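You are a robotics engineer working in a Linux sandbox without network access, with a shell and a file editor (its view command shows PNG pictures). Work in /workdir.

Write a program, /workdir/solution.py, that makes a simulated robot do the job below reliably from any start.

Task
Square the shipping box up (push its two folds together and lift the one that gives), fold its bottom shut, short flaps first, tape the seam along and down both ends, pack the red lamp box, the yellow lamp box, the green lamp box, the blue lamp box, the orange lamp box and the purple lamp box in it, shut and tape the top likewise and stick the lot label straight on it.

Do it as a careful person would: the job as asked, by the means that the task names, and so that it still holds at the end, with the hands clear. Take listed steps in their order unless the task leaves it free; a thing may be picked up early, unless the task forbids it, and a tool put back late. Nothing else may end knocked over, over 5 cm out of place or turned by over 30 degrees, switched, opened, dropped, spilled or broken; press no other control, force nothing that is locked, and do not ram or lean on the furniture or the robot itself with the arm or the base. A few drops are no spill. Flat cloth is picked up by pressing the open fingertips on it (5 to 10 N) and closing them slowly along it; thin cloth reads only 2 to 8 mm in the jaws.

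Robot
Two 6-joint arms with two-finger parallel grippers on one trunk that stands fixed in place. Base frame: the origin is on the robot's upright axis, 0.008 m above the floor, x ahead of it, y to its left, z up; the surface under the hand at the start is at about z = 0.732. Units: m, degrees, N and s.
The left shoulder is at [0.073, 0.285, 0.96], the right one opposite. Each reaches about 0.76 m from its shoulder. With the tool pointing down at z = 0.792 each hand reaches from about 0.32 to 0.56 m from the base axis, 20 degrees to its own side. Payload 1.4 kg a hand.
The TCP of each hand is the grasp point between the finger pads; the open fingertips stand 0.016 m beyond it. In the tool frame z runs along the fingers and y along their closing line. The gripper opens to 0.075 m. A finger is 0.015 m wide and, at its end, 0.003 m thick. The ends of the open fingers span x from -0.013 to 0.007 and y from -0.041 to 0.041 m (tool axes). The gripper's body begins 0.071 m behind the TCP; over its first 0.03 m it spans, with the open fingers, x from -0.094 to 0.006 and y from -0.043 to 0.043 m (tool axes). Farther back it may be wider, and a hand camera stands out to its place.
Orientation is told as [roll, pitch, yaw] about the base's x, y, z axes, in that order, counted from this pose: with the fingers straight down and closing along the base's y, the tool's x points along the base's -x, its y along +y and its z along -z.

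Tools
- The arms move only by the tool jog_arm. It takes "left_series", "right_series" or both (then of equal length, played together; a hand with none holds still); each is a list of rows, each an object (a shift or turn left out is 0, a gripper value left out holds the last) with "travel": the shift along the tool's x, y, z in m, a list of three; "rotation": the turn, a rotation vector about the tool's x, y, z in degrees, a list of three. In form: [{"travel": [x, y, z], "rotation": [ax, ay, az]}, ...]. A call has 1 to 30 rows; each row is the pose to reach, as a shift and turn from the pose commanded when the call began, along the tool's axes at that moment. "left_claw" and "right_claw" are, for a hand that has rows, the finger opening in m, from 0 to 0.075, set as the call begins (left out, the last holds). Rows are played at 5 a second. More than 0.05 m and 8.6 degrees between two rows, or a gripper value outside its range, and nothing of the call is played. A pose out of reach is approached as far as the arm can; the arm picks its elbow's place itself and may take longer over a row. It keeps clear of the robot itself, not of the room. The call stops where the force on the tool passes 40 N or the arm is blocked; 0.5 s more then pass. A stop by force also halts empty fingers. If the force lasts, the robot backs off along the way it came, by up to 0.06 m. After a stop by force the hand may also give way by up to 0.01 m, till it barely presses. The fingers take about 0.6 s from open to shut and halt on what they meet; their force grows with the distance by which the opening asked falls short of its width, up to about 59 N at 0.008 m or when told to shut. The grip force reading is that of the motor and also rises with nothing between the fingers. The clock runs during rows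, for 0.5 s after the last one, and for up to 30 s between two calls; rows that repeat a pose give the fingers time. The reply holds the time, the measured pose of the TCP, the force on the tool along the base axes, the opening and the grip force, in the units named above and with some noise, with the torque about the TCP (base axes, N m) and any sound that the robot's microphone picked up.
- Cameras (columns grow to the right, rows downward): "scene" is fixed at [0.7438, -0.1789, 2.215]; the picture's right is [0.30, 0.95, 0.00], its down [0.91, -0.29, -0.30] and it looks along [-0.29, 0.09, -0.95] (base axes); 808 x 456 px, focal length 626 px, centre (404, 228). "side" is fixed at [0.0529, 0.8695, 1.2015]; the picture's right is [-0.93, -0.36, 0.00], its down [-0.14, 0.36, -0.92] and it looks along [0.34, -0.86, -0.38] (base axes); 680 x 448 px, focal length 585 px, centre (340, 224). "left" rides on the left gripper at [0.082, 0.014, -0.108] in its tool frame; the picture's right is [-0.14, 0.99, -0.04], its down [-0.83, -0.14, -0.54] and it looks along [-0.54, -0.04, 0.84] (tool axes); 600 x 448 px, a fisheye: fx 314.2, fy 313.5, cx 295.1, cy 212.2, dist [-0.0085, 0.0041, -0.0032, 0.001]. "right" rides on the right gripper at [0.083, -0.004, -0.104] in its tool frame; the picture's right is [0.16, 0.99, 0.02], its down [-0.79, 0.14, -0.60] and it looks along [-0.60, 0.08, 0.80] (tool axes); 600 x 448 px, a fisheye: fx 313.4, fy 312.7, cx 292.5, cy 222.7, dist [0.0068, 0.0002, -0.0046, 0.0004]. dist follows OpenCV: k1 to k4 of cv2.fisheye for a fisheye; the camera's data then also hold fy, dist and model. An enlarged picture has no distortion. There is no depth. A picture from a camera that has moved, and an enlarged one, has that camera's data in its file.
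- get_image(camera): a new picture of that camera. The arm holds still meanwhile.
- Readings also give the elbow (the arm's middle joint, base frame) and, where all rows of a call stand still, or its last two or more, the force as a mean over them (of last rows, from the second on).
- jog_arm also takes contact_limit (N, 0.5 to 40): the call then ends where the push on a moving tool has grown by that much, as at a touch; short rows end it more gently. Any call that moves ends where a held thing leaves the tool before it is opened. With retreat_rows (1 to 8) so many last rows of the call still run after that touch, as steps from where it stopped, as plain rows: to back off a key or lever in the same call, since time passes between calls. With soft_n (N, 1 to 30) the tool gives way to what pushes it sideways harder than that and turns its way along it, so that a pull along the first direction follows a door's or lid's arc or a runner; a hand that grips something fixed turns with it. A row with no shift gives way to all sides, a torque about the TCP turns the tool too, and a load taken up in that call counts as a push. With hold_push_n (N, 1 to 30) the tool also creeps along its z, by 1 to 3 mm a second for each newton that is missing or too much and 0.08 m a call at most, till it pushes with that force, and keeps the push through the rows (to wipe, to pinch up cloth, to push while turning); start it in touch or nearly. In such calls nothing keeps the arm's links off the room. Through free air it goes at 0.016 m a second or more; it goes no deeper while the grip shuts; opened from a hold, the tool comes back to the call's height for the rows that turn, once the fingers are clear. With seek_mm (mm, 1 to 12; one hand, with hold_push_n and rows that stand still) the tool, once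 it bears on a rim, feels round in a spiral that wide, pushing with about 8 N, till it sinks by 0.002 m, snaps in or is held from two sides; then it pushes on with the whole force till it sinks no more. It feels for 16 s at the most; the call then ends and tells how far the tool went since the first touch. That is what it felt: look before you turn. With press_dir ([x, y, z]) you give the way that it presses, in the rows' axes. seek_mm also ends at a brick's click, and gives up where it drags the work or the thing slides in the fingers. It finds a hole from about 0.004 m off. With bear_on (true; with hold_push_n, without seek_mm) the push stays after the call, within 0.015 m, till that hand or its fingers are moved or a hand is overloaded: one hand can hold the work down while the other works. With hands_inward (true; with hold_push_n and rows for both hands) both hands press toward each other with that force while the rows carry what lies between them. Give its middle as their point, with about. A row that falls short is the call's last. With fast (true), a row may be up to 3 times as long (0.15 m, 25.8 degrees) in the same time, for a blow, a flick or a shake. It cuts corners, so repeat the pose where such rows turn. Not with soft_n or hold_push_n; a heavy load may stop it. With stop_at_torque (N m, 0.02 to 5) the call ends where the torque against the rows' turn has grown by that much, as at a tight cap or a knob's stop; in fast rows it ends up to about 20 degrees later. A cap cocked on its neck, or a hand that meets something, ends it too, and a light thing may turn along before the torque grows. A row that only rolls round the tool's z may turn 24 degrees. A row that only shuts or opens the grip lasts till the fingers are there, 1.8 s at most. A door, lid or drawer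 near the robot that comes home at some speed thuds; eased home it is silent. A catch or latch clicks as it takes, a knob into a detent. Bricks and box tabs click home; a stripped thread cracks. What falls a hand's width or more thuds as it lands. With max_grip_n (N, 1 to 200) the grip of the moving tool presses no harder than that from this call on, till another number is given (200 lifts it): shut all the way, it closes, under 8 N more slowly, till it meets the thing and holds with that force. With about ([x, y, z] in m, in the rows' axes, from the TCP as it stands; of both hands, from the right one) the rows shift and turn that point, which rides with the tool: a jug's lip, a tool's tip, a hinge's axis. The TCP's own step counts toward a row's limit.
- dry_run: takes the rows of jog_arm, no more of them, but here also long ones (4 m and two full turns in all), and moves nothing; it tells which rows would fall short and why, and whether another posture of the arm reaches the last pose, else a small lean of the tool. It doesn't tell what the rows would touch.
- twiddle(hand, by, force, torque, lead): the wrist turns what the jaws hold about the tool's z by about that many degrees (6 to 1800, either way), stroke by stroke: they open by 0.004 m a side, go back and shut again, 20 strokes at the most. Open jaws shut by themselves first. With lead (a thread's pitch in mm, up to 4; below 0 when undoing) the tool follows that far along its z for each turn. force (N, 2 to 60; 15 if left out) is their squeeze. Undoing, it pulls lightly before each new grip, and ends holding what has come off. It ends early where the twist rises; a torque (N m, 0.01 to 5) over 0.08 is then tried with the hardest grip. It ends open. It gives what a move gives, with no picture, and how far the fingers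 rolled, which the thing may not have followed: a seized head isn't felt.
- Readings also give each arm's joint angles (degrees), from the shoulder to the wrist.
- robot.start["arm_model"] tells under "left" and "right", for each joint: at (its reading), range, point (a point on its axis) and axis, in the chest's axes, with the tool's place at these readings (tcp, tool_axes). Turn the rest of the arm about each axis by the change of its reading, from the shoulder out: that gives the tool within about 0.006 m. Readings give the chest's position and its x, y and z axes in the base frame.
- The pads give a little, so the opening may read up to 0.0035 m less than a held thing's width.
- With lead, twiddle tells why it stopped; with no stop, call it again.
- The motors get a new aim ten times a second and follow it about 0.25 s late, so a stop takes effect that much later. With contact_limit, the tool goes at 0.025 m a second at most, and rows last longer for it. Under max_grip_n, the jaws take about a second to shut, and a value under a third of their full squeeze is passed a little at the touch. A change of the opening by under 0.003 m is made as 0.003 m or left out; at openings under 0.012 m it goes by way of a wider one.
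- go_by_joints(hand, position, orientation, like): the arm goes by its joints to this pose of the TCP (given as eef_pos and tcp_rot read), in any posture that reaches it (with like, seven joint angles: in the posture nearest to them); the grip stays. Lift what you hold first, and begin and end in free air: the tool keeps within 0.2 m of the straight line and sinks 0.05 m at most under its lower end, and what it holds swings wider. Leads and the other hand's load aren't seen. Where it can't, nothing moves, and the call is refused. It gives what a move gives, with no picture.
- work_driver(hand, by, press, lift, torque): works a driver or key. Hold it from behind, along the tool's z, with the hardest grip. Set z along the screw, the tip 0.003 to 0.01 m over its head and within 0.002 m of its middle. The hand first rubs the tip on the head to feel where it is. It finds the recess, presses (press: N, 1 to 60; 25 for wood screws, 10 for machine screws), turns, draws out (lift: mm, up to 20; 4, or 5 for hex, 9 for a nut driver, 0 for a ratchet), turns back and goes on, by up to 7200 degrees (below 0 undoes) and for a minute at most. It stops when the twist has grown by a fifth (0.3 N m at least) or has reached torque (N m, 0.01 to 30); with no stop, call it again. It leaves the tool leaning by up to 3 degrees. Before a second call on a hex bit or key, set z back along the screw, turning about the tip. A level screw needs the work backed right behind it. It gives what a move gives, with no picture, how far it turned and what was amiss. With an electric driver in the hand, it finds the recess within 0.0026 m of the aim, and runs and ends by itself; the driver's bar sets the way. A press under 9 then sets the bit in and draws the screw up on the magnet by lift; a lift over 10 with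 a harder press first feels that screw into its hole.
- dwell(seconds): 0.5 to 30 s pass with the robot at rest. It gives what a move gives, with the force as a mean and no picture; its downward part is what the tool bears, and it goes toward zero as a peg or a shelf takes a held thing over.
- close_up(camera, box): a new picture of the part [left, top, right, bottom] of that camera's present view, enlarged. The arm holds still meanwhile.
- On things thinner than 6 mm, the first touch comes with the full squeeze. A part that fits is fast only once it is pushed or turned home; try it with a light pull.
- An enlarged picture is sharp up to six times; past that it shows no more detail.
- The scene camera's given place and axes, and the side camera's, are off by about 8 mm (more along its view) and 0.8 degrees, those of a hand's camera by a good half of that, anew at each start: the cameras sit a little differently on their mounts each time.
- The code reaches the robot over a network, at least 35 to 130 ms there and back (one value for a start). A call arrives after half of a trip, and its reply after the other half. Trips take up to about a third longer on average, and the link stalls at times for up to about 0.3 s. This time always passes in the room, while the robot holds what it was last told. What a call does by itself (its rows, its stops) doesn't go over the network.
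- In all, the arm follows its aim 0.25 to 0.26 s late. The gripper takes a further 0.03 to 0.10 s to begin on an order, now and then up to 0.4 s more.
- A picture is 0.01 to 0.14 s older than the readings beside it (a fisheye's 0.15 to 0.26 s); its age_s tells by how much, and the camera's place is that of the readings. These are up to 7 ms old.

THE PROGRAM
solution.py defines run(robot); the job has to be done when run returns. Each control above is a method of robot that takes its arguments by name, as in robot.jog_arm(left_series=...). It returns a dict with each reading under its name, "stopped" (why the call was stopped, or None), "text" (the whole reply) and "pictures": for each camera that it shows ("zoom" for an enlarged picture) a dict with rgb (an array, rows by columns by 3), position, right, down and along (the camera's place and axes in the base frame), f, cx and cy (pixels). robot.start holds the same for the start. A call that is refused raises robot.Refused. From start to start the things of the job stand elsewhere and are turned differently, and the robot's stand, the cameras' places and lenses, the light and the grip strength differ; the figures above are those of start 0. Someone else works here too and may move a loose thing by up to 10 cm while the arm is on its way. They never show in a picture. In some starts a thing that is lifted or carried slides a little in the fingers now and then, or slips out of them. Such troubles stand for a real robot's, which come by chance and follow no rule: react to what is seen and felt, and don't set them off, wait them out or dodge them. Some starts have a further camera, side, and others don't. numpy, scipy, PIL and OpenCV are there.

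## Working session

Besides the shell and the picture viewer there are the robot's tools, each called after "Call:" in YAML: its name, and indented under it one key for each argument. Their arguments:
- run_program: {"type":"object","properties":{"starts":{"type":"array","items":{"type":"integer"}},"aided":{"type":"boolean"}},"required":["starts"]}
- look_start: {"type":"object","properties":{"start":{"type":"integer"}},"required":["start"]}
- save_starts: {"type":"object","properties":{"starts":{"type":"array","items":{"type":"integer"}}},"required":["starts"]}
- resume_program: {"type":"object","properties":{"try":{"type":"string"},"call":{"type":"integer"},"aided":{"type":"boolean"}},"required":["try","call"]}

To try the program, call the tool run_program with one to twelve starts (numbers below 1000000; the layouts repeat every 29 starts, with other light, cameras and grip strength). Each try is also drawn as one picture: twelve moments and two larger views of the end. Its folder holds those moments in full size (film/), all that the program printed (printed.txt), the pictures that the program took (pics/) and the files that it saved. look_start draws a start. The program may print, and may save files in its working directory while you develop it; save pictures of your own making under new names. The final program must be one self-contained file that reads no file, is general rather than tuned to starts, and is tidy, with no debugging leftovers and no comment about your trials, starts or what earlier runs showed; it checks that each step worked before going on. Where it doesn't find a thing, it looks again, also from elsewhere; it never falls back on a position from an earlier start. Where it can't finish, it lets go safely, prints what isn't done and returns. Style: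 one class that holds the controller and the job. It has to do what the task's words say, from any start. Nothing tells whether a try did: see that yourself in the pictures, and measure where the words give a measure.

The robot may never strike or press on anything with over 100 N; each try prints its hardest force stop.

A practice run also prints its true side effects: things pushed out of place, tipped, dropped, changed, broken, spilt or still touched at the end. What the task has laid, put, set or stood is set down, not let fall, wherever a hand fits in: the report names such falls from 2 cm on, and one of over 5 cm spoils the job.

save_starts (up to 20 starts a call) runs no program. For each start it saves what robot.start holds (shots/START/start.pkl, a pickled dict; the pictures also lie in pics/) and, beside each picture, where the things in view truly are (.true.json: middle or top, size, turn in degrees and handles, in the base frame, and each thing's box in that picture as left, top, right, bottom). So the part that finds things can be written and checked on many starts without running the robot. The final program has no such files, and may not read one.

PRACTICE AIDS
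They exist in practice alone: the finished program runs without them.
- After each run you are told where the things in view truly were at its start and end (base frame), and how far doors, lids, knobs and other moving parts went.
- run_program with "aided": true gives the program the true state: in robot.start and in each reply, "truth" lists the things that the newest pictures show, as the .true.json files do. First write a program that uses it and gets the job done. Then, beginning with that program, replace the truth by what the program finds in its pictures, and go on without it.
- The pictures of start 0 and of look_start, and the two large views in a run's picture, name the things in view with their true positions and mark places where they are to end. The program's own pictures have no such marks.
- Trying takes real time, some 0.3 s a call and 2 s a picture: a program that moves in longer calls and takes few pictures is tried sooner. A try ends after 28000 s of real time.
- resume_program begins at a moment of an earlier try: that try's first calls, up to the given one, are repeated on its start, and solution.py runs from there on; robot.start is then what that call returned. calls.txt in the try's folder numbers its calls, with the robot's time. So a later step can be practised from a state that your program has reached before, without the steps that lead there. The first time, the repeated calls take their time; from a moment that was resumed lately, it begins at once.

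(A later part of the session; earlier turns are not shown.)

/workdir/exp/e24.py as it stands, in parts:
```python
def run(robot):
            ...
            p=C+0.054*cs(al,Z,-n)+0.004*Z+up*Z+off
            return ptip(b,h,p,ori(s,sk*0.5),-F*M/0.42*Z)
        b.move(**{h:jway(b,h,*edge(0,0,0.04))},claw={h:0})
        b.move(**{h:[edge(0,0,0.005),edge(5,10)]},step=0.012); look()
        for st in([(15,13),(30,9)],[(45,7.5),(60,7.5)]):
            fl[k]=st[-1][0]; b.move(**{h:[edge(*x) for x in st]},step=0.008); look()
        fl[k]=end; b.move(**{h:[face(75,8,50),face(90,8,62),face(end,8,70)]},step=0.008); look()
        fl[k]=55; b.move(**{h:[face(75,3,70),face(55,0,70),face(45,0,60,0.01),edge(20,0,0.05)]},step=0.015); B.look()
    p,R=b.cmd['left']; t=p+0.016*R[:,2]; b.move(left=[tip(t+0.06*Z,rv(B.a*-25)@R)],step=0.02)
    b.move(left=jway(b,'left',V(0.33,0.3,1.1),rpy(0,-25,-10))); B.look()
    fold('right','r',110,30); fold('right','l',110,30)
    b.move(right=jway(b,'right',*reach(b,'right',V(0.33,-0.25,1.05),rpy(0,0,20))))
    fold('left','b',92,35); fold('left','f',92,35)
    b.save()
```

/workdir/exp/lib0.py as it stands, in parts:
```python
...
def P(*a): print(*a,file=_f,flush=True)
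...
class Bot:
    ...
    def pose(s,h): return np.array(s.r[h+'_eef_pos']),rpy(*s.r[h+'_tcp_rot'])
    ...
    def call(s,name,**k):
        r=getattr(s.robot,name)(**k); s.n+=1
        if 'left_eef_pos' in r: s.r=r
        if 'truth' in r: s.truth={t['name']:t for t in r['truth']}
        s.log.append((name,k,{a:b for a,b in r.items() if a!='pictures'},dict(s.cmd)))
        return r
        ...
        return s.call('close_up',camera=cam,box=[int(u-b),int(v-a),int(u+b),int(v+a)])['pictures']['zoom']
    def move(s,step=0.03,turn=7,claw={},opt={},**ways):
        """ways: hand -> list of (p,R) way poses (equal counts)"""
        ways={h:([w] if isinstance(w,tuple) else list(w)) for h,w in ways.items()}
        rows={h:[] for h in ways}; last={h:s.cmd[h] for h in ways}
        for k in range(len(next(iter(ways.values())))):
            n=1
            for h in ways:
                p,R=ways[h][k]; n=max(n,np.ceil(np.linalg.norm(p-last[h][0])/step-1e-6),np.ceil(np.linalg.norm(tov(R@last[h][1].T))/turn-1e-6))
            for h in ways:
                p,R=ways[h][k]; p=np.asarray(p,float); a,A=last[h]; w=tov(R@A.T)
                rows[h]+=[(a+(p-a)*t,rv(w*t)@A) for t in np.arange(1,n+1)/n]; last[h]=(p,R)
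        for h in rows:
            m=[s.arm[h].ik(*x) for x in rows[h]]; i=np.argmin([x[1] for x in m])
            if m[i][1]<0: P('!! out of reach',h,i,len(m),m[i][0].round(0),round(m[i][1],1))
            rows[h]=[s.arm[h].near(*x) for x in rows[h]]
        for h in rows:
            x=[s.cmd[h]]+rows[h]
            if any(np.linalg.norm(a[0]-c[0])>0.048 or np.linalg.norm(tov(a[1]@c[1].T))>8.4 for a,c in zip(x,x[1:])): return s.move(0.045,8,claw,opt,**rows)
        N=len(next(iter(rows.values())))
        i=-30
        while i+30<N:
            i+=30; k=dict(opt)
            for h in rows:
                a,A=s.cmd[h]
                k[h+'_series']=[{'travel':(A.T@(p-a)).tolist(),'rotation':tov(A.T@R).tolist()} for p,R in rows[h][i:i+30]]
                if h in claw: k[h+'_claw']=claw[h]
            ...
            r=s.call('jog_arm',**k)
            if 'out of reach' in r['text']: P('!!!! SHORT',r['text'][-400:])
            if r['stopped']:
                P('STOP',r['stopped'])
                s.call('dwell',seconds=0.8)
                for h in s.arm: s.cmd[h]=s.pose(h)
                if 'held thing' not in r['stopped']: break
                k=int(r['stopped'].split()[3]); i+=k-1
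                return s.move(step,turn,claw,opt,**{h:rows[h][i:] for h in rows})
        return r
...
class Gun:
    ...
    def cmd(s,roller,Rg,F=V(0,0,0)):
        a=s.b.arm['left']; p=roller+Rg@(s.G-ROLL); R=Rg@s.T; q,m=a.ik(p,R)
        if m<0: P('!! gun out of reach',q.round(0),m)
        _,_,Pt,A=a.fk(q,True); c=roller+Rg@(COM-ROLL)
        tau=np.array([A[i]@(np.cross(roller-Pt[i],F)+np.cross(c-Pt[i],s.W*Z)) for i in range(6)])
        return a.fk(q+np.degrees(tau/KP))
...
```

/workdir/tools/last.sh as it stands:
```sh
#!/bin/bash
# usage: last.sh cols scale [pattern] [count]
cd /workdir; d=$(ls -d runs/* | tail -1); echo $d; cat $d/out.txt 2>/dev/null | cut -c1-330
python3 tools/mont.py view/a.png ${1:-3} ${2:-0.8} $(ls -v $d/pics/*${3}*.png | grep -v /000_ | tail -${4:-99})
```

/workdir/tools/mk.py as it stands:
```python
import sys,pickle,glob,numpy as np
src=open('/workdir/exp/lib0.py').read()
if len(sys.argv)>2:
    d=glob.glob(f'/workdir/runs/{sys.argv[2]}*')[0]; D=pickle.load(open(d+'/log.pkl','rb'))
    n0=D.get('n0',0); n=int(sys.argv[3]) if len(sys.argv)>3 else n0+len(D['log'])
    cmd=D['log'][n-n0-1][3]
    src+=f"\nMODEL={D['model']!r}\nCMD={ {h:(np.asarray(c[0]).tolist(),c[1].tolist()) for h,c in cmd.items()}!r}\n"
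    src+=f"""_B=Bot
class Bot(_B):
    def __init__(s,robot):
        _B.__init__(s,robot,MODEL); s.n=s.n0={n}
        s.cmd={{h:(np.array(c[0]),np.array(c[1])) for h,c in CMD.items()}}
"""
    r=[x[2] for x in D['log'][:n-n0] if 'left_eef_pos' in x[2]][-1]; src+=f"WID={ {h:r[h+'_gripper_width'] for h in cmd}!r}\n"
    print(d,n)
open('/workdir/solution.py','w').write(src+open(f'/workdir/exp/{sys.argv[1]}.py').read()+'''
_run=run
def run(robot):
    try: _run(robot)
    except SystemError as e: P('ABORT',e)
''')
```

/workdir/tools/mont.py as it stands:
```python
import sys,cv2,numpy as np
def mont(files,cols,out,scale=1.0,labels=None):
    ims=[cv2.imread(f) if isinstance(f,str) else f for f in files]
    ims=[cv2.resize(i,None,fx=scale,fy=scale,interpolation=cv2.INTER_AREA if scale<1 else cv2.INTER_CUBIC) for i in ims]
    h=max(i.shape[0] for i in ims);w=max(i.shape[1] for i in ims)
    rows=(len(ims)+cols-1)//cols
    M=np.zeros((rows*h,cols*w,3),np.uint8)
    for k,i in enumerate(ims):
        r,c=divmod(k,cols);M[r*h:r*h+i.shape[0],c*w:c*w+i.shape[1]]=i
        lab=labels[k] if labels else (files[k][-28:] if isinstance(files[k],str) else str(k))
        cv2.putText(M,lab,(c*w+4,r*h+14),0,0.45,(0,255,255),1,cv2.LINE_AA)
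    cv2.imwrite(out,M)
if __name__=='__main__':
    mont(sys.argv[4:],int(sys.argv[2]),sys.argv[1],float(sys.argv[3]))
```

```bash
cd /workdir; tools/last.sh 5 0.42 zoom 20
```

```text
runs/042_start3
!! out of reach left 0 4 [ 27.  51.  14.  99.  81. -26.] -29.3
!! out of reach left 0 5 [ 28.  51.  14.  97.  83. -26.] -19.4
!! out of reach left 0 6 [ 28.  52.  14.  97.  84. -26.] -19.2
!! out of reach left 0 7 [ 28.  52.  14.  97.  84. -26.] -19.2
!! out of reach left 0 8 [ 29.  52.  14.  97.  85. -26.] -19.1
!! out of reach left 0 9 [ 29.  52.  14.  97.  85. -26.] -19.1
!! out of reach left 0 10 [ 29.  52.  14.  97.  85. -26.] -19.1
!! out of reach left 0 11 [ 29.  52.  14.  97.  85. -26.] -19.1
!! out of reach left 0 12 [ 29.  52.  14.  97.  85. -26.] -19.1
!! out of reach left 0 13 [ 29.  52.  14.  97.  85. -26.] -19.1
!! out of reach left 0 14 [ 29.  52.  14.  97.  85. -26.] -19.1
!! out of reach left 0 15 [ 29.  52.  14.  97.  85. -26.] -19.1
!! out of reach left 0 16 [ 29.  52.  14.  97.  85. -26.] -19.1
!! out of reach left 0 17 [ 29.  52.  14.  97.  85. -26.] -19.1
!! out of reach left 0 18 [ 29.  52.  14.  97.  85. -26.] -19.1
!! out of reach left 0 19 [ 29.  52.  14.  97.  85. -26.] -19.1
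!! out of reach left 0 20 [ 29.  52.  14.  97.  85. -26.] -19.1
!! out of reach left 0 21 [ 29.  52.  14.  97.  85. -26.] -19.1
!! out of reach left 0 22 [ 29.  52.  14.  97.  85. -26.] -19.1
!! out of reach left 0 23 [ 29.  52.  14.  97.  85. -26.] -19.1
!! out of reach left 0 24 [ 29.  52.  14.  97.  85. -26.] -19.1
!! out of reach left 0 25 [ 29.  52.  14.  97.  85. -26.] -19.1
!! out of reach left 0 26 [ 29.  52.  14.  97.  85. -26.] -19.1
!! out of reach left 0 27 [ 29.  52.  14.  97.  85. -26.] -19.1
!! out of reach left 0 28 [ 29.  52.  14.  97.  85. -26.] -19.1
!! out of reach left 0 29 [ 29.  52.  14.  97.  85. -26.] -19.1
!! out of reach left 0 30 [ 29.  52.  14.  97.  85. -26.] -19.1
!! out of reach left 0 31 [ 29.  52.  14.  97.  85. -26.] -19.1
!! out of reach left 0 32 [ 29.  52.  14.  97.  85. -26.] -19.1
!! out of reach left 0 33 [ 29.  52.  14.  97.  85. -26.] -19.1
!! out of reach left 0 34 [ 29.  52.  14.  97.  85. -26.] -19.1
!! out of reach left 0 35 [ 29.  52.  14.  97.  85. -26.] -19.1
!! out of reach left 0 36 [ 29.  52.  14.  97.  85. -26.] -19.1
!! out of reach left 0 37 [ 29.  52.  14.  97.  85. -26.] -19.1
!! out of reach left 0 38 [ 29.  52.  14.  97.  85. -26.] -19.1
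!! out of reach left 0 39 [ 29.  52.  14.  97.  85. -26.] -19.1
!! out of reach left 0 40 [ 29.  52.  14.  97.  85. -26.] -19.1
!! out of reach left 0 41 [ 29.  52.  14.  97.  85. -26.] -19.1
!! out of reach left 0 42 [ 29.  52.  14.  97.  85. -26.] -19.1
!! out of reach left 0 43 [ 29.  52.  14.  97.  85. -26.] -19.1
!! out of reach left 0 44 [ 29.  52.  14.  97.  85. -26.] -19.1
!! out of reach left 0 45 [ 29.  52.  14.  97.  85. -26.] -19.1
!! out of reach left 0 46 [ 29.  52.  14.  97.  85. -26.] -19.1
!! out of reach left 0 47 [ 29.  52.  14.  97.  85. -26.] -19.1
!! out of reach left 0 48 [ 29.  52.  14.  97.  85. -26.] -19.1
!! out of reach left 0 49 [ 29.  52.  14.  97.  85. -26.] -19.1
!! out of reach left 0 50 [ 29.  52.  14.  97.  85. -26.] -19.1
!! out of reach left 0 51 [ 29.  52.  14.  97.  85. -26.] -19.1
!! out of reach left 0 52 [ 29.  52.  14.  97.  85. -26.] -19.1
!! out of reach left 0 53 [ 29.  52.  14.  97.  85. -26.] -19.1
!! out of reach left 0 54 [ 29.  52.  14.  97.  85. -26.] -19.1
!! out of reach left 0 55 [ 29.  52.  14.  97.  85. -26.] -19.1
!! out of reach left 0 56 [ 29.  52.  14.  97.  85. -26.] -19.1
!! out of reach left 0 57 [ 29.  52.  14.  97.  85. -26.] -19.1
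!! out of reach left 0 58 [ 29.  52.  14.  97.  85. -26.] -19.1
!! out of reach left 0 59 [ 29.  52.  14.  97.  85. -26.] -19.1
!! out of reach left 0 60 [ 29.  52.  14.  97.  85. -26.] -19.1
!! out of reach left 0 61 [ 29.  52.  14.  97.  85. -26.] -19.1
!! out of reach left 0 62 [ 29.  52.  14.  97.  85. -26.] -19.1
!! out of reach left 0 63 [ 29.  52.  14.  97.  85. -26.] -19.1
!! out of reach left 0 64 [ 29.  52.  14.  97.  85. -26.] -19.1
!! out of reach left 0 65 [ 29.  52.  14.  97.  85. -26.] -19.1
!! out of reach left 0 66 [ 29.  52.  14.  97.  85. -26.] -19.1
!! out of reach left 0 67 [ 29.  52.  14.  97.  85. -26.] -19.1
!! out of reach left 0 68 [ 29.  52.  14.  97.  85. -26.] -19.1
!! out of reach left 0 69 [ 29.  52.  14.  97.  85. -26.] -19.1
!! out of reach left 0 70 [ 29.  52.  14.  97.  85. -26.] -19.1
!! out of reach left 0 71 [ 29.  52.  14.  97.  85. -26.] -19.1
!! out of reach left 0 72 [ 29.  52.  14.  97.  85. -26.] -19.1
!! out of reach left 0 73 [ 29.  52.  14.  97.  85. -26.] -19.1
!! out of reach left 0 74 [ 29.  52.  14.  97.  85. -26.] -19.1
!! out of reach left 0 75 [ 29.  52.  14.  97.  85. -26.] -19.1
!! out of reach left 0 76 [ 29.  52.  14.  97.  85. -26.] -19.1
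!! out of reach left 0 77 [ 29.  52.  14.  97.  85. -26.] -19.1
!! out of reach left 0 78 [ 29.  52.  14.  97.  85. -26.] -19.1
!! out of reach left 0 79 [ 29.  52.  14.  97.  85. -26.] -19.1
!! out of reach left 0 80 [ 29.  52.  14.  97.  85. -26.] -19.1
!! out of reach left 0 81 [ 29.  52.  14.  97.  85. -26.] -19.1
!! out of reach left 0 82 [ 29.  52.  14.  97.  85. -26.] -19.1
!! out of reach left 0 83 [ 29.  52.  14.  97.  85. -26.] -19.1
!! out of reach left 0 84 [ 29.  52.  14.  97.  85. -26.] -19.1
!! out of reach left 0 85 [ 29.  52.  14.  97.  85. -26.] -19.1
!! out of reach left 0 86 [ 29.  52.  14.  97.  85. -26.] -19.1
!! out of reach left 0 87 [ 29.  52.  14.  97.  85. -26.] -19.1
!! out of reach left 0 88 [ 29.  52.  14.  97.  85. -26.] -19.1
!! out of reach left 0 89 [ 29.  52.  14.  97.  85. -26.] -19.1
!! out of reach left 0 90 [ 29.  52.  14.  97.  85. -26.] -19.1
!! out of reach left 0 91 [ 29.  52.  14.  97.  85. -26.] -19.1
!! out of reach left 0 92 [ 29.  52.  14.  97.  85. -26.] -19.1
!! out of reach left 0 93 [ 29.  52.  14.  97.  85. -26.] -19.1
!! out of reach left 0 94 [ 29.  52.  14.  97.  85. -26.] -19.1
!! out of reach left 0 95 [ 29.  52.  14.  97.  85. -26.] -19.1
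!! out of reach left 0 96 [ 29.  52.  14.  97.  85. -26.] -19.1
!! out of reach left 0 97 [ 29.  52.  14.  97.  85. -26.] -19.1
!! out of reach left 0 98 [ 29.  52.  14.  97.  85. -26.] -19.1
!! out of reach left 0 99 [ 29.  52.  14.  97.  85. -26.] -19.1
!! out of reach left 0 100 [ 29.  52.  14.  97.  85. -26.] -19.1
!! out of reach left 0 101 [ 29.  52.  14.  97.  85. -26.] -19.1
!! out of reach left 0 102 [ 29.  52.  14.  97.  85. -26.] -19.1
!! out of reach left 0 103 [ 29.  52.  14.  97.  85. -26.] -19.1
!! out of reach left 0 104 [ 29.  52.  14.  97.  85. -26.] -19.1
!! out of reach left 0 105 [ 29.  52.  14.  97.  85. -26.] -19.1
!! out of reach left 0 106 [ 29.  52.  14.  97.  85. -26.] -19.1
!! out of reach left 0 107 [ 29.  52.  14.  97.  85. -26.] -19.1
!! out of reach left 0 108 [ 29.  52.  14.  97.  85. -26.] -19.1
!! out of reach left 0 109 [ 29.  52.  14.  97.  85. -26.] -19.1
!! out of reach left 0 110 [ 29.  52.  14.  97.  85. -26.] -19.1
!! out of reach left 0 111 [ 29.  52.  14.  97.  85. -26.] -19.1
!! out of reach left 0 112 [ 29.  52.  14.  97.  85. -26.] -19.1
!! out of reach left 0 113 [ 29.  52.  14.  97.  85. -26.] -19.1
!! out of reach left 0 114 [ 29.  52.  14.  97.  85. -26.] -19.1
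!! out of reach left 0 115 [ 29.  52.  14.  97.  85. -26.] -19.1
!! out of reach left 0 116 [ 29.  52.  14.  97.  85. -26.] -19.1
!! out of reach left 0 117 [ 29.  52.  14.  97.  85. -26.] -19.1
!! out of reach left 0 118 [ 29.  52.  14.  97.  85. -26.] -19.1
!! out of reach left 0 119 [ 29.  52.  14.  97.  85. -26.] -19.1
!! out of reach left 0 120 [ 29.  52.  14.  97.  85. -26.] -19.1
!! out of reach left 0 121 [ 29.  52.  14.  97.  85. -26.] -19.1
!! out of reach left 0 122 [ 29.  52.  14.  97.  85. -26.] -19.1
!! out of reach left 0 123 [ 29.  52.  14.  97.  85. -26.] -19.1
!! out of reach left 0 124 [ 29.  52.  14.  97.  85. -26.] -19.1
!! out of reach left 0 125 [ 29.  52.  14.  97.  85. -26.] -19.1
!! out of reach left 0 126 [ 29.  52.  14.  97.  85. -26.] -19.1
!! out of reach left 0 127 [ 29.  52.  14.  97.  85. -26.] -19.1
!! out of reach left 0 128 [ 29.  52.  14.  97.  85. -26.] -19.1
!! out of reach left 0 129 [ 29.  52.  14.  97.  85. -26.] -19.1
!! out of reach left 0 130 [ 29.  52.  14.  97.  85. -26.] -19.1
!! out of reach left 0 131 [ 29.  52.  14.  97.  85. -26.] -19.1
!! out of reach left 0 132 [ 29.  52.  14.  97.  85. -26.] -19.1
!! out of reach left 0 133 [ 29.  52.  14.  97.  85. -26.] -19.1
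!! out of reach left 0 134 [ 29.  52.  14.  97.  85. -26.] -19.1
!! out of reach left 0 135 [ 29.  52.  14.  97.  85. -26.] -19.1
!! out of reach left 0 136 [ 29.  52.  14.  97.  85. -26.] -19.1
!! out of reach left 0 137 [ 29.  52.  14.  97.  85. -26.] -19.1
!! out of reach left 0 138 [ 29.  52.  14.  97.  85. -26.] -19.1
!! out of reach left 0 139 [ 29.  52.  14.  97.  85. -26.] -19.1
!! out of reach left 0 140 [ 29.  52.  14.  97.  85. -26.] -19.1
!! out of reach left 0 141 [ 29.  52.  14.  97.  85. -26.] -19.1
!! out of reach left 0 142 [ 29.  52.  14.  97.  85. -26.] -19.1
!! out of reach left 0 143 [ 29.  52.  14.  97.  85. -26.] -19.1
!! out of reach left 0 144 [ 29.  52.  14.  97.  85. -26.] -19.1
!! out of reach left 0 145 [ 29.  52.  14.  97.  85. -26.] -19.1
!! out of reach left 0 146 [ 29.  52.  14.  97.  85. -26.] -19.1
!! out of reach left 0 147 [ 29.  52.  14.  97.  85. -26.] -19.1
!! out of reach left 0 148 [ 29.  52.  14.  97.  85. -26.] -19.1
!! out of reach left 0 149 [ 29.  52.  14.  97.  85. -26.] -19.1
!! out of reach left 0 150 [ 29.  52.  14.  97.  85. -26.] -19.1
!! out of reach left 0 151 [ 29.  52.  14.  97.  85. -26.] -19.1
!! out of reach left 0 152 [ 29.  52.  14.  97.  85. -26.] -19.1
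!! out of reach left 0 153 [ 29.  52.  14.  97.  85. -26.] -19.1
!! out of reach left 0 154 [ 29.  52.  14.  97.  85. -26.] -19.1
!! out of reach left 0 155 [ 29.  52.  14.  97.  85. -26.] -19.1
!! out of reach left 0 156 [ 29.  52.  14.  97.  85. -26.] -19.1
!! out of reach left 0 157 [ 29.  52.  14.  97.  85. -26.] -19.1
!! out of reach left 0 158 [ 29.  52.  14.  97.  85. -26.] -19.1
!! out of reach left 0 159 [ 29.  52.  14.  97.  85. -26.] -19.1
!! out of reach left 0 160 [ 29.  52.  14.  97.  85. -26.] -19.1
!! out of reach left 0 161 [ 29.  52.  14.  97.  85. -26.] -19.1
!! out of reach left 0 162 [ 29.  52.  14.  97.  85. -26.] -19.1
!! out of reach left 0 163 [ 29.  52.  14.  97.  85. -26.] -19.1
!! out of reach left 0 164 [ 29.  52.  14.  97.  85. -26.] -19.1
!! out of reach left 0 165 [ 29.  52.  14.  97.  85. -26.] -19.1
!! out of reach left 0 166 [ 29.  52.  14.  97.  85. -26.] -19.1
!! out of reach left 0 167 [ 29.  52.  14.  97.  85. -26.] -19.1
!! out of reach left 0 168 [ 29.  52.  14.  97.  85. -26.] -19.1
!! out of reach left 0 169 [ 29.  52.  14.  97.  85. -26.] -19.1
!! out of reach left 0 170 [ 29.  52.  14.  97.  85. -26.] -19.1
!! out of reach left 0 171 [ 29.  52.  14.  97.  85. -26.] -19.1
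!! out of reach left 0 172 [ 29.  52.  14.  97.  85. -26.] -19.1
!! out of reach left 0 173 [ 29.  52.  14.  97.  85. -26.] -19.1
!! out of reach left 0 174 [ 29.  52.  14.  97.  85. -26.] -19.1
!! out of reach left 0 175 [ 29.  52.  14.  97.  85. -26.] -19.1
!! out of reach left 0 176 [ 29.  52.  14.  97.  85. -26.] -19.1
!! out of reach left 0 177 [ 29.  52.  14.  97.  85. -26.] -19.1
!! out of reach left 0 178 [ 29.  52.  14.  97.  85. -26.] -19.1
!! out of reach left 0 179 [ 29.  52.  14.  97.  85. -26.] -19.1
!! out of reach left 0 180 [ 29.  52.  14.  97.  85. -26.] -19.1
!! out of reach left 0 181 [ 29.  52.  14.  97.  85. -26.] -19.1
!! out of reach left 0 182 [ 29.  52.  14.  97.  85. -26.] -19.1
!! out of reach left 0 183 [ 29.  52.  14.  97.  85. -26.] -19.1
!! out of reach left 0 184 [ 29.  52.  14.  97.  85. -26.] -19.1
!! out of reach left 0 185 [ 29.  52.  14.  97.  85. -26.] -19.1
!! out of reach left 0 186 [ 29.  52.  14.  97.  85. -26.] -19.1
!! out of reach left 0 187 [ 29.  52.  14.  97.  85. -26.] -19.1
!! out of reach left 0 188 [ 29.  52.  14.  97.  85. -26.] -19.1
!! out of reach left 0 189 [ 29.  52.  14.  97.  85. -26.] -19.1
!! out of reach left 0 190 [ 29.  52.  14.  97.  85. -26.] -19.1
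!! out of reach left 0 191 [ 29.  52.  14.  97.  85. -26.] -19.1
!! out of reach left 0 192 [ 29.  52.  14.  97.  85. -26.] -19.1
!! out of reach left 0 193 [ 29.  52.  14.  97.  85. -26.] -19.1
!! out of reach left 0 194 [ 29.  52.  14.  97.  85. -26.] -19.1
!! out of reach left 0 195 [ 29.  52.  14.  97.  85. -26.] -19.1
!! out of reach left 0 196 [ 29.  52.  14.  97.  85. -26.] -19.1
!! out of reach left 0 197 [ 29.  52.  14.  97.  85. -26.] -19.1
!! out of reach left 0 198 [ 29.  52.  14.  97.  85. -26.] -19.1
!! out of reach left 0 199 [ 29.  52.  14.  97.  85. -26.] -19.1
!! out of reach left 0 200 [ 29.  52.  14.  97.  85. -26.] -19.1
!! out of reach left 0 201 [ 29.  52.  14.  97.  85. -26.] -19.1
!! out of reach left 0 202 [ 29.  52.  14.  97.  85. -26.] -19.1
!! out of reach left 0 203 [ 29.  52.  14.  97.  85. -26.] -19.1
!! out of reach left 0 204 [ 29.  52.  14.  97.  85. -26.] -19.1
!! out of reach left 0 205 [ 29.  52.  14.  97.  85. -26.] -19.1
!! out of reach left 0 206 [ 29.  52.  14.  97.  85. -26.] -19.1
!! out of reach left 0 207 [ 29.  52.  14.  97.  85. -26.] -19.1
!! out of reach left 0 208 [ 29.  52.  14.  97.  85. -26.] -19.1
!! out of reach left 0 209 [ 29.  52.  14.  97.  85. -26.] -19.1
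!! out of reach left 0 210 [ 29.  52.  14.  97.  85. -26.] -19.1
!! out of reach left 0 211 [ 29.  52.  14.  97.  85. -26.] -19.1
!! out of reach left 0 212 [ 29.  52.  14.  97.  85. -26.] -19.1
!! out of reach left 0 213 [ 29.  52.  14.  97.  85. -26.] -19.1
!! out of reach left 0 214 [ 29.  52.  14.  97.  85. -26.] -19.1
!! out of reach left 0 215 [ 29.  52.  14.  97.  85. -26.] -19.1
!! out of reach left 0 216 [ 29.  52.  14.  97.  85. -26.] -19.1
!! out of reach left 0 217 [ 29.  52.  14.  97.  85. -26.] -19.1
!! out of reach left 0 218 [ 29.  52.  14.  97.  85. -26.] -19.1
!! out of reach left 0 219 [ 29.  52.  14.  97.  85. -26.] -19.1
!! out of reach left 0 220 [ 29.  52.  14.  97.  85. -26.] -19.1
!! out of reach left 0 221 [ 29.  52.  14.  97.  85. -26.] -19.1
!! out of reach left 0 222 [ 29.  52.  14.  97.  85. -26.] -19.1
!! out of reach left 0 223 [ 29.  52.  14.  97.  85. -26.] -19.1
!! out of reach left 0 224 [ 29.  52.  14.  97.  85. -26.] -19.1
!! out of reach left 0 225 [ 29.  52.  14.  97.  85. -26.] -19.1
!! out of reach left 0 226 [ 29.  52.  14.  97.  85. -26.] -19.1
!! out of reach left 0 227 [ 29.  52.  14.  97.  85. -26.] -19.1
!! out of reach left 0 228 [ 29.  52.  14.  97.  85. -26.] -19.1
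!! out of reach left 0 229 [ 29.  52.  14.  97.  85. -26.] -19.1
!! out of reach left 0 230 [ 29.  52.  14.  97.  85. -26.] -19.1
!! out of reach left 0 231 [ 29.  52.  14.  97.  85. -26.] -19.1
!! out of reach left 0 232 [ 29.  52.  14.  97.  85. -26.] -19.1
!! out of reach left 0 233 [ 29.  52.  14.  97.  85. -26.] -19.1
!! out of reach left 0 234 [ 29.  52.  14.  97.  85. -26.] -19.1
!! out of reach left 0 235 [ 29.  52.  14.  97.  85. -26.] -19.1
!! out of reach left 0 236 [ 29.  52.  14.  97.  85. -26.] -19.1
< truncated lines 235-749 >
... reach left 0 751 [ 29.  52.  14.  97.  85. -26.] -19.1
!! out of reach left 0 752 [ 29.  52.  14.  97.  85. -26.] -19.1
!! out of reach left 0 753 [ 29.  52.  14.  97.  85. -26.] -19.1
!! out of reach left 0 754 [ 29.  52.  14.  97.  85. -26.] -19.1
!! out of reach left 0 755 [ 29.  52.  14.  97.  85. -26.] -19.1
!! out of reach left 0 756 [ 29.  52.  14.  97.  85. -26.] -19.1
!! out of reach left 0 757 [ 29.  52.  14.  97.  85. -26.] -19.1
!! out of reach left 0 758 [ 29.  52.  14.  97.  85. -26.] -19.1
!! out of reach left 0 759 [ 29.  52.  14.  97.  85. -26.] -19.1
!! out of reach left 0 760 [ 29.  52.  14.  97.  85. -26.] -19.1
!! out of reach left 0 761 [ 29.  52.  14.  97.  85. -26.] -19.1
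!! out of reach left 0 762 [ 29.  52.  14.  97.  85. -26.] -19.1
!! out of reach left 0 763 [ 29.  52.  14.  97.  85. -26.] -19.1
!! out of reach left 0 764 [ 29.  52.  14.  97.  85. -26.] -19.1
!! out of reach left 0 765 [ 29.  52.  14.  97.  85. -26.] -19.1
!! out of reach left 0 766 [ 29.  52.  14.  97.  85. -26.] -19.1
!! out of reach left 0 767 [ 29.  52.  14.  97.  85. -26.] -19.1
!! out of reach left 0 768 [ 29.  52.  14.  97.  85. -26.] -19.1
!! out of reach left 0 769 [ 29.  52.  14.  97.  85. -26.] -19.1
!! out of reach left 0 770 [ 29.  52.  14.  97.  85. -26.] -19.1
!! out of reach left 0 771 [ 29.  52.  14.  97.  85. -26.] -19.1
!! out of reach left 0 772 [ 29.  52.  14.  97.  85. -26.] -19.1
!! out of reach left 0 773 [ 29.  52.  14.  97.  85. -26.] -19.1
!! out of reach left 0 774 [ 29.  52.  14.  97.  85. -26.] -19.1
!! out of reach left 0 775 [ 29.  52.  14.  97.  85. -26.] -19.1
!! out of reach left 0 776 [ 29.  52.  14.  97.  85. -26.] -19.1
!! out of reach left 0 777 [ 29.  52.  14.  97.  85. -26.] -19.1
!! out of reach left 0 778 [ 29.  52.  14.  97.  85. -26.] -19.1
!! out of reach left 0 779 [ 29.  52.  14.  97.  85. -26.] -19.1
!! out of reach left 0 780 [ 29.  52.  14.  97.  85. -26.] -19.1
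!! out of reach left 0 781 [ 29.  52.  14.  97.  85. -26.] -19.1
!! out of reach left 0 782 [ 29.  52.  14.  97.  85. -26.] -19.1
!! out of reach left 0 783 [ 29.  52.  14.  97.  85. -26.] -19.1
!! out of reach left 0 784 [ 29.  52.  14.  97.  85. -26.] -19.1
!! out of reach left 0 785 [ 29.  52.  14.  97.  85. -26.] -19.1
!! out of reach left 0 786 [ 29.  52.  14.  97.  85. -26.] -19.1
!! out of reach left 0 787 [ 29.  52.  14.  97.  85. -26.] -19.1
!! out of reach left 0 788 [ 29.  52.  14.  97.  85. -26.] -19.1
!! out of reach left 0 789 [ 29.  52.  14.  97.  85. -26.] -19.1
!! out of reach left 0 790 [ 29.  52.  14.  97.  85. -26.] -19.1
!! out of reach left 0 791 [ 29.  52.  14.  97.  85. -26.] -19.1
!! out of reach left 0 792 [ 29.  52.  14.  97.  85. -26.] -19.1
!! out of reach left 0 793 [ 29.  52.  14.  97.  85. -26.] -19.1
!! out of reach left 0 794 [ 29.  52.  14.  97.  85. -26.] -19.1
!! out of reach left 0 795 [ 29.  52.  14.  97.  85. -26.] -19.1
!! out of reach left 0 796 [ 29.  52.  14.  97.  85. -26.] -19.1
!! out of reach left 0 797 [ 29.  52.  14.  97.  85. -26.] -19.1
!! out of reach left 0 798 [ 29.  52.  14.  97.  85. -26.] -19.1
!! out of reach left 0 799 [ 29.  52.  14.  97.  85. -26.] -19.1
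!! out of reach left 0 800 [ 29.  52.  14.  97.  85. -26.] -19.1
!! out of reach left 0 801 [ 29.  52.  14.  97.  85. -26.] -19.1
!! out of reach left 0 802 [ 29.  52.  14.  97.  85. -26.] -19.1
!! out of reach left 0 803 [ 29.  52.  14.  97.  85. -26.] -19.1
!! out of reach left 0 804 [ 29.  52.  14.  97.  85. -26.] -19.1
!! out of reach left 0 805 [ 29.  52.  14.  97.  85. -26.] -19.1
!! out of reach left 0 806 [ 29.  52.  14.  97.  85. -26.] -19.1
!! out of reach left 0 807 [ 29.  52.  14.  97.  85. -26.] -19.1
!! out of reach left 0 808 [ 29.  52.  14.  97.  85. -26.] -19.1
!! out of reach left 0 809 [ 29.  52.  14.  97.  85. -26.] -19.1
!! out of reach left 0 810 [ 29.  52.  14.  97.  85. -26.] -19.1
!! out of reach left 0 811 [ 29.  52.  14.  97.  85. -26.] -19.1
!! out of reach left 0 812 [ 29.  52.  14.  97.  85. -26.] -19.1
!! out of reach left 0 813 [ 29.  52.  14.  97.  85. -26.] -19.1
!! out of reach left 0 814 [ 29.  52.  14.  97.  85. -26.] -19.1
!! out of reach left 0 815 [ 29.  52.  14.  97.  85. -26.] -19.1
!! out of reach left 0 816 [ 29.  52.  14.  97.  85. -26.] -19.1
!! out of reach left 0 817 [ 29.  52.  14.  97.  85. -26.] -19.1
!! out of reach left 0 818 [ 29.  52.  14.  97.  85. -26.] -19.1
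!! out of reach left 0 819 [ 29.  52.  14.  97.  85. -26.] -19.1
!! out of reach left 0 820 [ 29.  52.  14.  97.  85. -26.] -19.1
!! out of reach left 0 821 [ 29.  52.  14.  97.  85. -26.] -19.1
!! out of reach left 0 822 [ 29.  52.  14.  97.  85. -26.] -19.1
!! out of reach left 0 823 [ 29.  52.  14.  97.  85. -26.] -19.1
!! out of reach left 0 824 [ 29.  52.  14.  97.  85. -26.] -19.1
!! out of reach left 0 825 [ 29.  52.  14.  97.  85. -26.] -19.1
!! out of reach left 0 826 [ 29.  52.  14.  97.  85. -26.] -19.1
!! out of reach left 0 827 [ 29.  52.  14.  97.  85. -26.] -19.1
!! out of reach left 0 828 [ 29.  52.  14.  97.  85. -26.] -19.1
!! out of reach left 0 829 [ 29.  52.  14.  97.  85. -26.] -19.1
!! out of reach left 0 830 [ 29.  52.  14.  97.  85. -26.] -19.1
!! out of reach left 0 831 [ 29.  52.  14.  97.  85. -26.] -19.1
!! out of reach left 0 832 [ 29.  52.  14.  97.  85. -26.] -19.1
!! out of reach left 0 833 [ 29.  52.  14.  97.  85. -26.] -19.1
!! out of reach left 0 834 [ 29.  52.  14.  97.  85. -26.] -19.1
!! out of reach left 0 835 [ 29.  52.  14.  97.  85. -26.] -19.1
!! out of reach left 0 836 [ 29.  52.  14.  97.  85. -26.] -19.1
!! out of reach left 0 837 [ 29.  52.  14.  97.  85. -26.] -19.1
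!! out of reach left 0 838 [ 29.  52.  14.  97.  85. -26.] -19.1
!! out of reach left 0 839 [ 29.  52.  14.  97.  85. -26.] -19.1
!! out of reach left 0 840 [ 29.  52.  14.  97.  85. -26.] -19.1
!! out of reach left 0 841 [ 29.  52.  14.  97.  85. -26.] -19.1
!! out of reach left 0 842 [ 29.  52.  14.  97.  85. -26.] -19.1
!! out of reach left 0 843 [ 29.  52.  14.  97.  85. -26.] -19.1
!! out of reach left 0 844 [ 29.  52.  14.  97.  85. -26.] -19.1
!! out of reach left 0 845 [ 29.  52.  14.  97.  85. -26.] -19.1
!! out of reach left 0 846 [ 29.  52.  14.  97.  85. -26.] -19.1
!! out of reach left 0 847 [ 29.  52.  14.  97.  85. -26.] -19.1
!! out of reach left 0 848 [ 29.  52.  14.  97.  85. -26.] -19.1
!! out of reach left 0 849 [ 29.  52.  14.  97.  85. -26.] -19.1
!! out of reach left 0 850 [ 29.  52.  14.  97.  85. -26.] -19.1
!! out of reach left 0 851 [ 29.  52.  14.  97.  85. -26.] -19.1
!! out of reach left 0 852 [ 29.  52.  14.  97.  85. -26.] -19.1
!! out of reach left 0 853 [ 29.  52.  14.  97.  85. -26.] -19.1
!! out of reach left 0 854 [ 29.  52.  14.  97.  85. -26.] -19.1
!! out of reach left 0 855 [ 29.  52.  14.  97.  85. -26.] -19.1
!! out of reach left 0 856 [ 29.  52.  14.  97.  85. -26.] -19.1
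!! out of reach left 0 857 [ 29.  52.  14.  97.  85. -26.] -19.1
!! out of reach left 0 858 [ 29.  52.  14.  97.  85. -26.] -19.1
!! out of reach left 0 859 [ 29.  52.  14.  97.  85. -26.] -19.1
!! out of reach left 0 860 [ 29.  52.  14.  97.  85. -26.] -19.1
!! out of reach left 0 861 [ 29.  52.  14.  97.  85. -26.] -19.1
!! out of reach left 0 862 [ 29.  52.  14.  97.  85. -26.] -19.1
!! out of reach left 0 863 [ 29.  52.  14.  97.  85. -26.] -19.1
!! out of reach left 0 864 [ 29.  52.  14.  97.  85. -26.] -19.1
!! out of reach left 0 865 [ 29.  52.  14.  97.  85. -26.] -19.1
!! out of reach left 0 866 [ 29.  52.  14.  97.  85. -26.] -19.1
!! out of reach left 0 867 [ 29.  52.  14.  97.  85. -26.] -19.1
!! out of reach left 0 868 [ 29.  52.  14.  97.  85. -26.] -19.1
!! out of reach left 0 869 [ 29.  52.  14.  97.  85. -26.] -19.1
!! out of reach left 0 870 [ 29.  52.  14.  97.  85. -26.] -19.1
!! out of reach left 0 871 [ 29.  52.  14.  97.  85. -26.] -19.1
!! out of reach left 0 872 [ 29.  52.  14.  97.  85. -26.] -19.1
!! out of reach left 0 873 [ 29.  52.  14.  97.  85. -26.] -19.1
!! out of reach left 0 874 [ 29.  52.  14.  97.  85. -26.] -19.1
!! out of reach left 0 875 [ 29.  52.  14.  97.  85. -26.] -19.1
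!! out of reach left 0 876 [ 29.  52.  14.  97.  85. -26.] -19.1
!! out of reach left 0 877 [ 29.  52.  14.  97.  85. -26.] -19.1
!! out of reach left 0 878 [ 29.  52.  14.  97.  85. -26.] -19.1
!! out of reach left 0 879 [ 29.  52.  14.  97.  85. -26.] -19.1
!! out of reach left 0 880 [ 29.  52.  14.  97.  85. -26.] -19.1
!! out of reach left 0 881 [ 29.  52.  14.  97.  85. -26.] -19.1
!! out of reach left 0 882 [ 29.  52.  14.  97.  85. -26.] -19.1
!! out of reach left 0 883 [ 29.  52.  14.  97.  85. -26.] -19.1
!! out of reach left 0 884 [ 29.  52.  14.  97.  85. -26.] -19.1
!! out of reach left 0 885 [ 29.  52.  14.  97.  85. -26.] -19.1
!! out of reach left 0 886 [ 29.  52.  14.  97.  85. -26.] -19.1
!! out of reach left 0 887 [ 29.  52.  14.  97.  85. -26.] -19.1
!! out of reach left 0 888 [ 29.  52.  14.  97.  85. -26.] -19.1
!! out of reach left 0 889 [ 29.  52.  14.  97.  85. -26.] -19.1
!! out of reach left 0 890 [ 29.  52.  14.  97.  85. -26.] -19.1
!! out of reach left 0 891 [ 29.  52.  14.  97.  85. -26.] -19.1
!! out of reach left 0 892 [ 29.  52.  14.  97.  85. -26.] -19.1
!! out of reach left 0 893 [ 29.  52.  14.  97.  85. -26.] -19.1
!! out of reach left 0 894 [ 29.  52.  14.  97.  85. -26.] -19.1
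!! out of reach left 0 895 [ 29.  52.  14.  97.  85. -26.] -19.1
!! out of reach left 0 896 [ 29.  52.  14.  97.  85. -26.] -19.1
!! out of reach left 0 897 [ 29.  52.  14.  97.  85. -26.] -19.1
!! out of reach left 0 898 [ 29.  52.  14.  97.  85. -26.] -19.1
!! out of reach left 0 899 [ 29.  52.  14.  97.  85. -26.] -19.1
!! out of reach left 0 900 [ 29.  52.  14.  97.  85. -26.] -19.1
!! out of reach left 0 901 [ 29.  52.  14.  97.  85. -26.] -19.1
!! out of reach left 0 902 [ 29.  52.  14.  97.  85. -26.] -19.1
!! out of reach left 0 903 [ 29.  52.  14.  97.  85. -26.] -19.1
!! out of reach left 0 904 [ 29.  52.  14.  97.  85. -26.] -19.1
!! out of reach left 0 905 [ 29.  52.  14.  97.  85. -26.] -19.1
!! out of reach left 0 906 [ 29.  52.  14.  97.  85. -26.] -19.1
!! out of reach left 0 907 [ 29.  52.  14.  97.  85. -26.] -19.1
!! out of reach left 0 908 [ 29.  52.  14.  97.  85. -26.] -19.1
!! out of reach left 0 909 [ 29.  52.  14.  97.  85. -26.] -19.1
!! out of reach left 0 910 [ 29.  52.  14.  97.  85. -26.] -19.1
!! out of reach left 0 911 [ 29.  52.  14.  97.  85. -26.] -19.1
!! out of reach left 0 912 [ 29.  52.  14.  97.  85. -26.] -19.1
!! out of reach left 0 913 [ 29.  52.  14.  97.  85. -26.] -19.1
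!! out of reach left 0 914 [ 29.  52.  14.  97.  85. -26.] -19.1
!! out of reach left 0 915 [ 29.  52.  14.  97.  85. -26.] -19.1
!! out of reach left 0 916 [ 29.  52.  14.  97.  85. -26.] -19.1
!! out of reach left 0 917 [ 29.  52.  14.  97.  85. -26.] -19.1
!! out of reach left 0 918 [ 29.  52.  14.  97.  85. -26.] -19.1
!! out of reach left 0 919 [ 29.  52.  14.  97.  85. -26.] -19.1
!! out of reach left 0 920 [ 29.  52.  14.  97.  85. -26.] -19.1
!! out of reach left 0 921 [ 29.  52.  14.  97.  85. -26.] -19.1
!! out of reach left 0 922 [ 29.  52.  14.  97.  85. -26.] -19.1
!! out of reach left 0 923 [ 29.  52.  14.  97.  85. -26.] -19.1
!! out of reach left 0 924 [ 29.  52.  14.  97.  85. -26.] -19.1
!! out of reach left 0 925 [ 29.  52.  14.  97.  85. -26.] -19.1
!! out of reach left 0 926 [ 29.  52.  14.  97.  85. -26.] -19.1
!! out of reach left 0 927 [ 29.  52.  14.  97.  85. -26.] -19.1
!! out of reach left 0 928 [ 29.  52.  14.  97.  85. -26.] -19.1
!! out of reach left 0 929 [ 29.  52.  14.  97.  85. -26.] -19.1
!! out of reach left 0 930 [ 29.  52.  14.  97.  85. -26.] -19.1
!! out of reach left 0 931 [ 29.  52.  14.  97.  85. -26.] -19.1
!! out of reach left 0 932 [ 29.  52.  14.  97.  85. -26.] -19.1
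!! out of reach left 0 933 [ 29.  52.  14.  97.  85. -26.] -19.1
!! out of reach left 0 934 [ 29.  52.  14.  97.  85. -26.] -19.1
!! out of reach left 0 935 [ 29.  52.  14.  97.  85. -26.] -19.1
!! out of reach left 0 936 [ 29.  52.  14.  97.  85. -26.] -19.1
!! out of reach left 0 937 [ 29.  52.  14.  97.  85. -26.] -19.1
!! out of reach left 0 938 [ 29.  52.  14.  97.  85. -26.] -19.1
!! out of reach left 0 939 [ 29.  52.  14.  97.  85. -26.] -19.1
!! out of reach left 0 940 [ 29.  52.  14.  97.  85. -26.] -19.1
!! out of reach left 0 941 [ 29.  52.  14.  97.  85. -26.] -19.1
!! out of reach left 0 942 [ 29.  52.  14.  97.  85. -26.] -19.1
!! out of reach left 0 943 [ 29.  52.  14.  97.  85. -26.] -19.1
!! out of reach left 0 944 [ 29.  52.  14.  97.  85. -26.] -19.1
!! out of reach left 0 945 [ 29.  52.  14.  97.  85. -26.] -19.1
!! out of reach left 0 946 [ 29.  52.  14.  97.  85. -26.] -19.1
!! out of reach left 0 947 [ 29.  52.  14.  97.  85. -26.] -19.1
!! out of reach left 0 948 [ 29.  52.  14.  97.  85. -26.] -19.1
!! out of reach left 0 949 [ 29.  52.  14.  97.  85. -26.] -19.1
!! out of reach left 0 950 [ 29.  52.  14.  97.  85. -26.] -19.1
!! out of reach left 0 951 [ 29.  52.  14.  97.  85. -26.] -19.1
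!! out of reach left 0 952 [ 29.  52.  14.  97.  85. -26.] -19.1
!! out of reach left 0 953 [ 29.  52.  14.  97.  85. -26.] -19.1
!! out of reach left 0 954 [ 29.  52.  14.  97.  85. -26.] -19.1
!! out of reach left 0 955 [ 29.  52.  14.  97.  85. -26.] -19.1
!! out of reach left 0 956 [ 29.  52.  14.  97.  85. -26.] -19.1
!! out of reach left 0 957 [ 29.  52.  14.  97.  85. -26.] -19.1
!! out of reach left 0 958 [ 29.  52.  14.  97.  85. -26.] -19.1
!! out of reach left 0 959 [ 29.  52.  14.  97.  85. -26.] -19.1
!! out of reach left 0 960 [ 29.  52.  14.  97.  85. -26.] -19.1
!! out of reach left 0 961 [ 29.  52.  14.  97.  85. -26.] -19.1
!! out of reach left 0 962 [ 29.  52.  14.  97.  85. -26.] -19.1
!! out of reach left 0 963 [ 29.  52.  14.  97.  85. -26.] -19.1
!! out of reach left 0 964 [ 29.  52.  14.  97.  85. -26.] -19.1
!! out of reach left 0 965 [ 29.  52.  14.  97.  85. -26.] -19.1
!! out of reach left 0 966 [ 29.  52.  14.  97.  85. -26.] -19.1
!! out of reach left 0 967 [ 29.  52.  14.  97.  85. -26.] -19.1
!! out of reach left 0 968 [ 29.  52.  14.  97.  85. -26.] -19.1
!! out of reach left 0 969 [ 29.  52.  14.  97.  85. -26.] -19.1
!! out of reach left 0 970 [ 29.  52.  14.  97.  85. -26.] -19.1
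!! out of reach left 0 971 [ 29.  52.  14.  97.  85. -26.] -19.1
!! out of reach left 0 972 [ 29.  52.  14.  97.  85. -26.] -19.1
!! out of reach left 0 973 [ 29.  52.  14.  97.  85. -26.] -19.1
!! out of reach left 0 974 [ 29.  52.  14.  97.  85. -26.] -19.1
!! out of reach left 0 975 [ 29.  52.  14.  97.  85. -26.] -19.1
!! out of reach left 0 976 [ 29.  52.  14.  97.  85. -26.] -19.1
!! out of reach left 0 977 [ 29.  52.  14.  97.  85. -26.] -19.1
!! out of reach left 0 978 [ 29.  52.  14.  97.  85. -26.] -19.1
!! out of reach left 0 979 [ 29.  52.  14.  97.  85. -26.] -19.1
!! out of reach left 0 980 [ 29.  52.  14.  97.  85. -26.] -19.1
```

View /workdir/view/a.png

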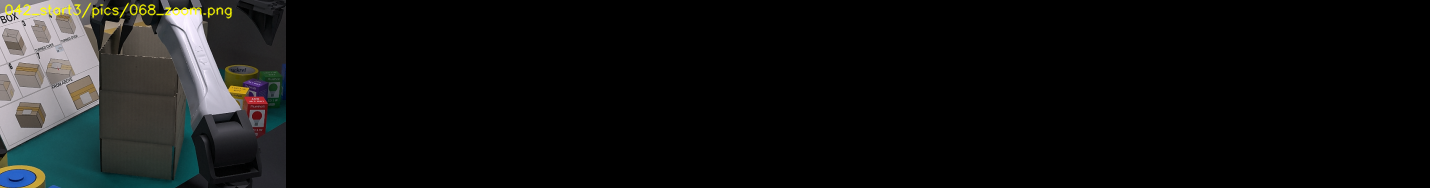

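```bash
cd /workdir; python3 - <<'E'
s=open('exp/lib0.py').read()
s=s.replace("def move(s,step=0.03,turn=7,claw={},opt={},**ways):","def move(s,step=0.03,turn=7,claw={},opt={},raw=False,**ways):")
s=s.replace("""        for h in rows:
            m=[s.arm[h].ik""","""        for h in ([] if raw else rows):
            m=[s.arm[h].ik""")
s=s.replace("return s.move(0.045,8,claw,opt,**rows)","return s.move(0.045,8,claw,opt,True,**rows)")
s=s.replace("return s.move(step,turn,claw,opt,**{h:rows[h][i:] for h in rows})","return s.move(step,turn,claw,opt,True,**{h:rows[h][i:] for h in rows})")
open('exp/lib0.py','w').write(s)
s=open('exp/e24.py').read()
s=s.replace("    p,R=b.cmd['left']; t=","    b.call('dwell',seconds=0.5); b.cmd['left']=b.pose('left'); p,R=b.cmd['left']; t=")
open('exp/e24.py','w').write(s)
s=open('tools/mk.py').read()
s=s.replace("except SystemError as e: P('ABORT',e)","except Exception as e: import traceback; P('ABORT',traceback.format_exc()[-300:])")
open('tools/mk.py','w').write(s)
E
sed -i 's/| cut -c1-330/| cut -c1-250 | head -${LINES_MAX:-60}/' tools/last.sh
python3 tools/mk.py e24 022 54; python3 tools/dry.py 3 2>&1| head -3; head -5 /tmp/dry/out.txt
```

```text
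/workdir/runs/022_start3 54
2 arms 279 lamps 116 margin -19 29 box 52 159 [ 23.  36.  31.  81.  70. -26.] [  0.   0. 110.  59.  90.   0.]
3 arms 329 lamps 116 margin 7 29 box 125 159 [ -1.  -8.  84.  79.  85. -10.] [  0.   0. 110.  59.  90.   0.]
4 arms 196 lamps 118 margin 9 29 box 190 44 [ -1.  -8.  84.  79.  85. -10.] [ 41.  34.  64.  51. 134. -22.]
!! out of reach left 0 4 [ 27.  51.  14.  99.  81. -26.] -29.3
!! push out of reach right [ 44.  60.  24.  84. 119.   2.] -4.85270690298123
!! push out of reach right [36. 56. 24. 84. 98. -1.] -6.280262112976387
!! push out of reach right [ 39.  55.  24.  84. 108.  -1.] -15.149811206642049
!! push out of reach right [45. 58. 24. 80. 87. 19.] -7.770607779056138
```

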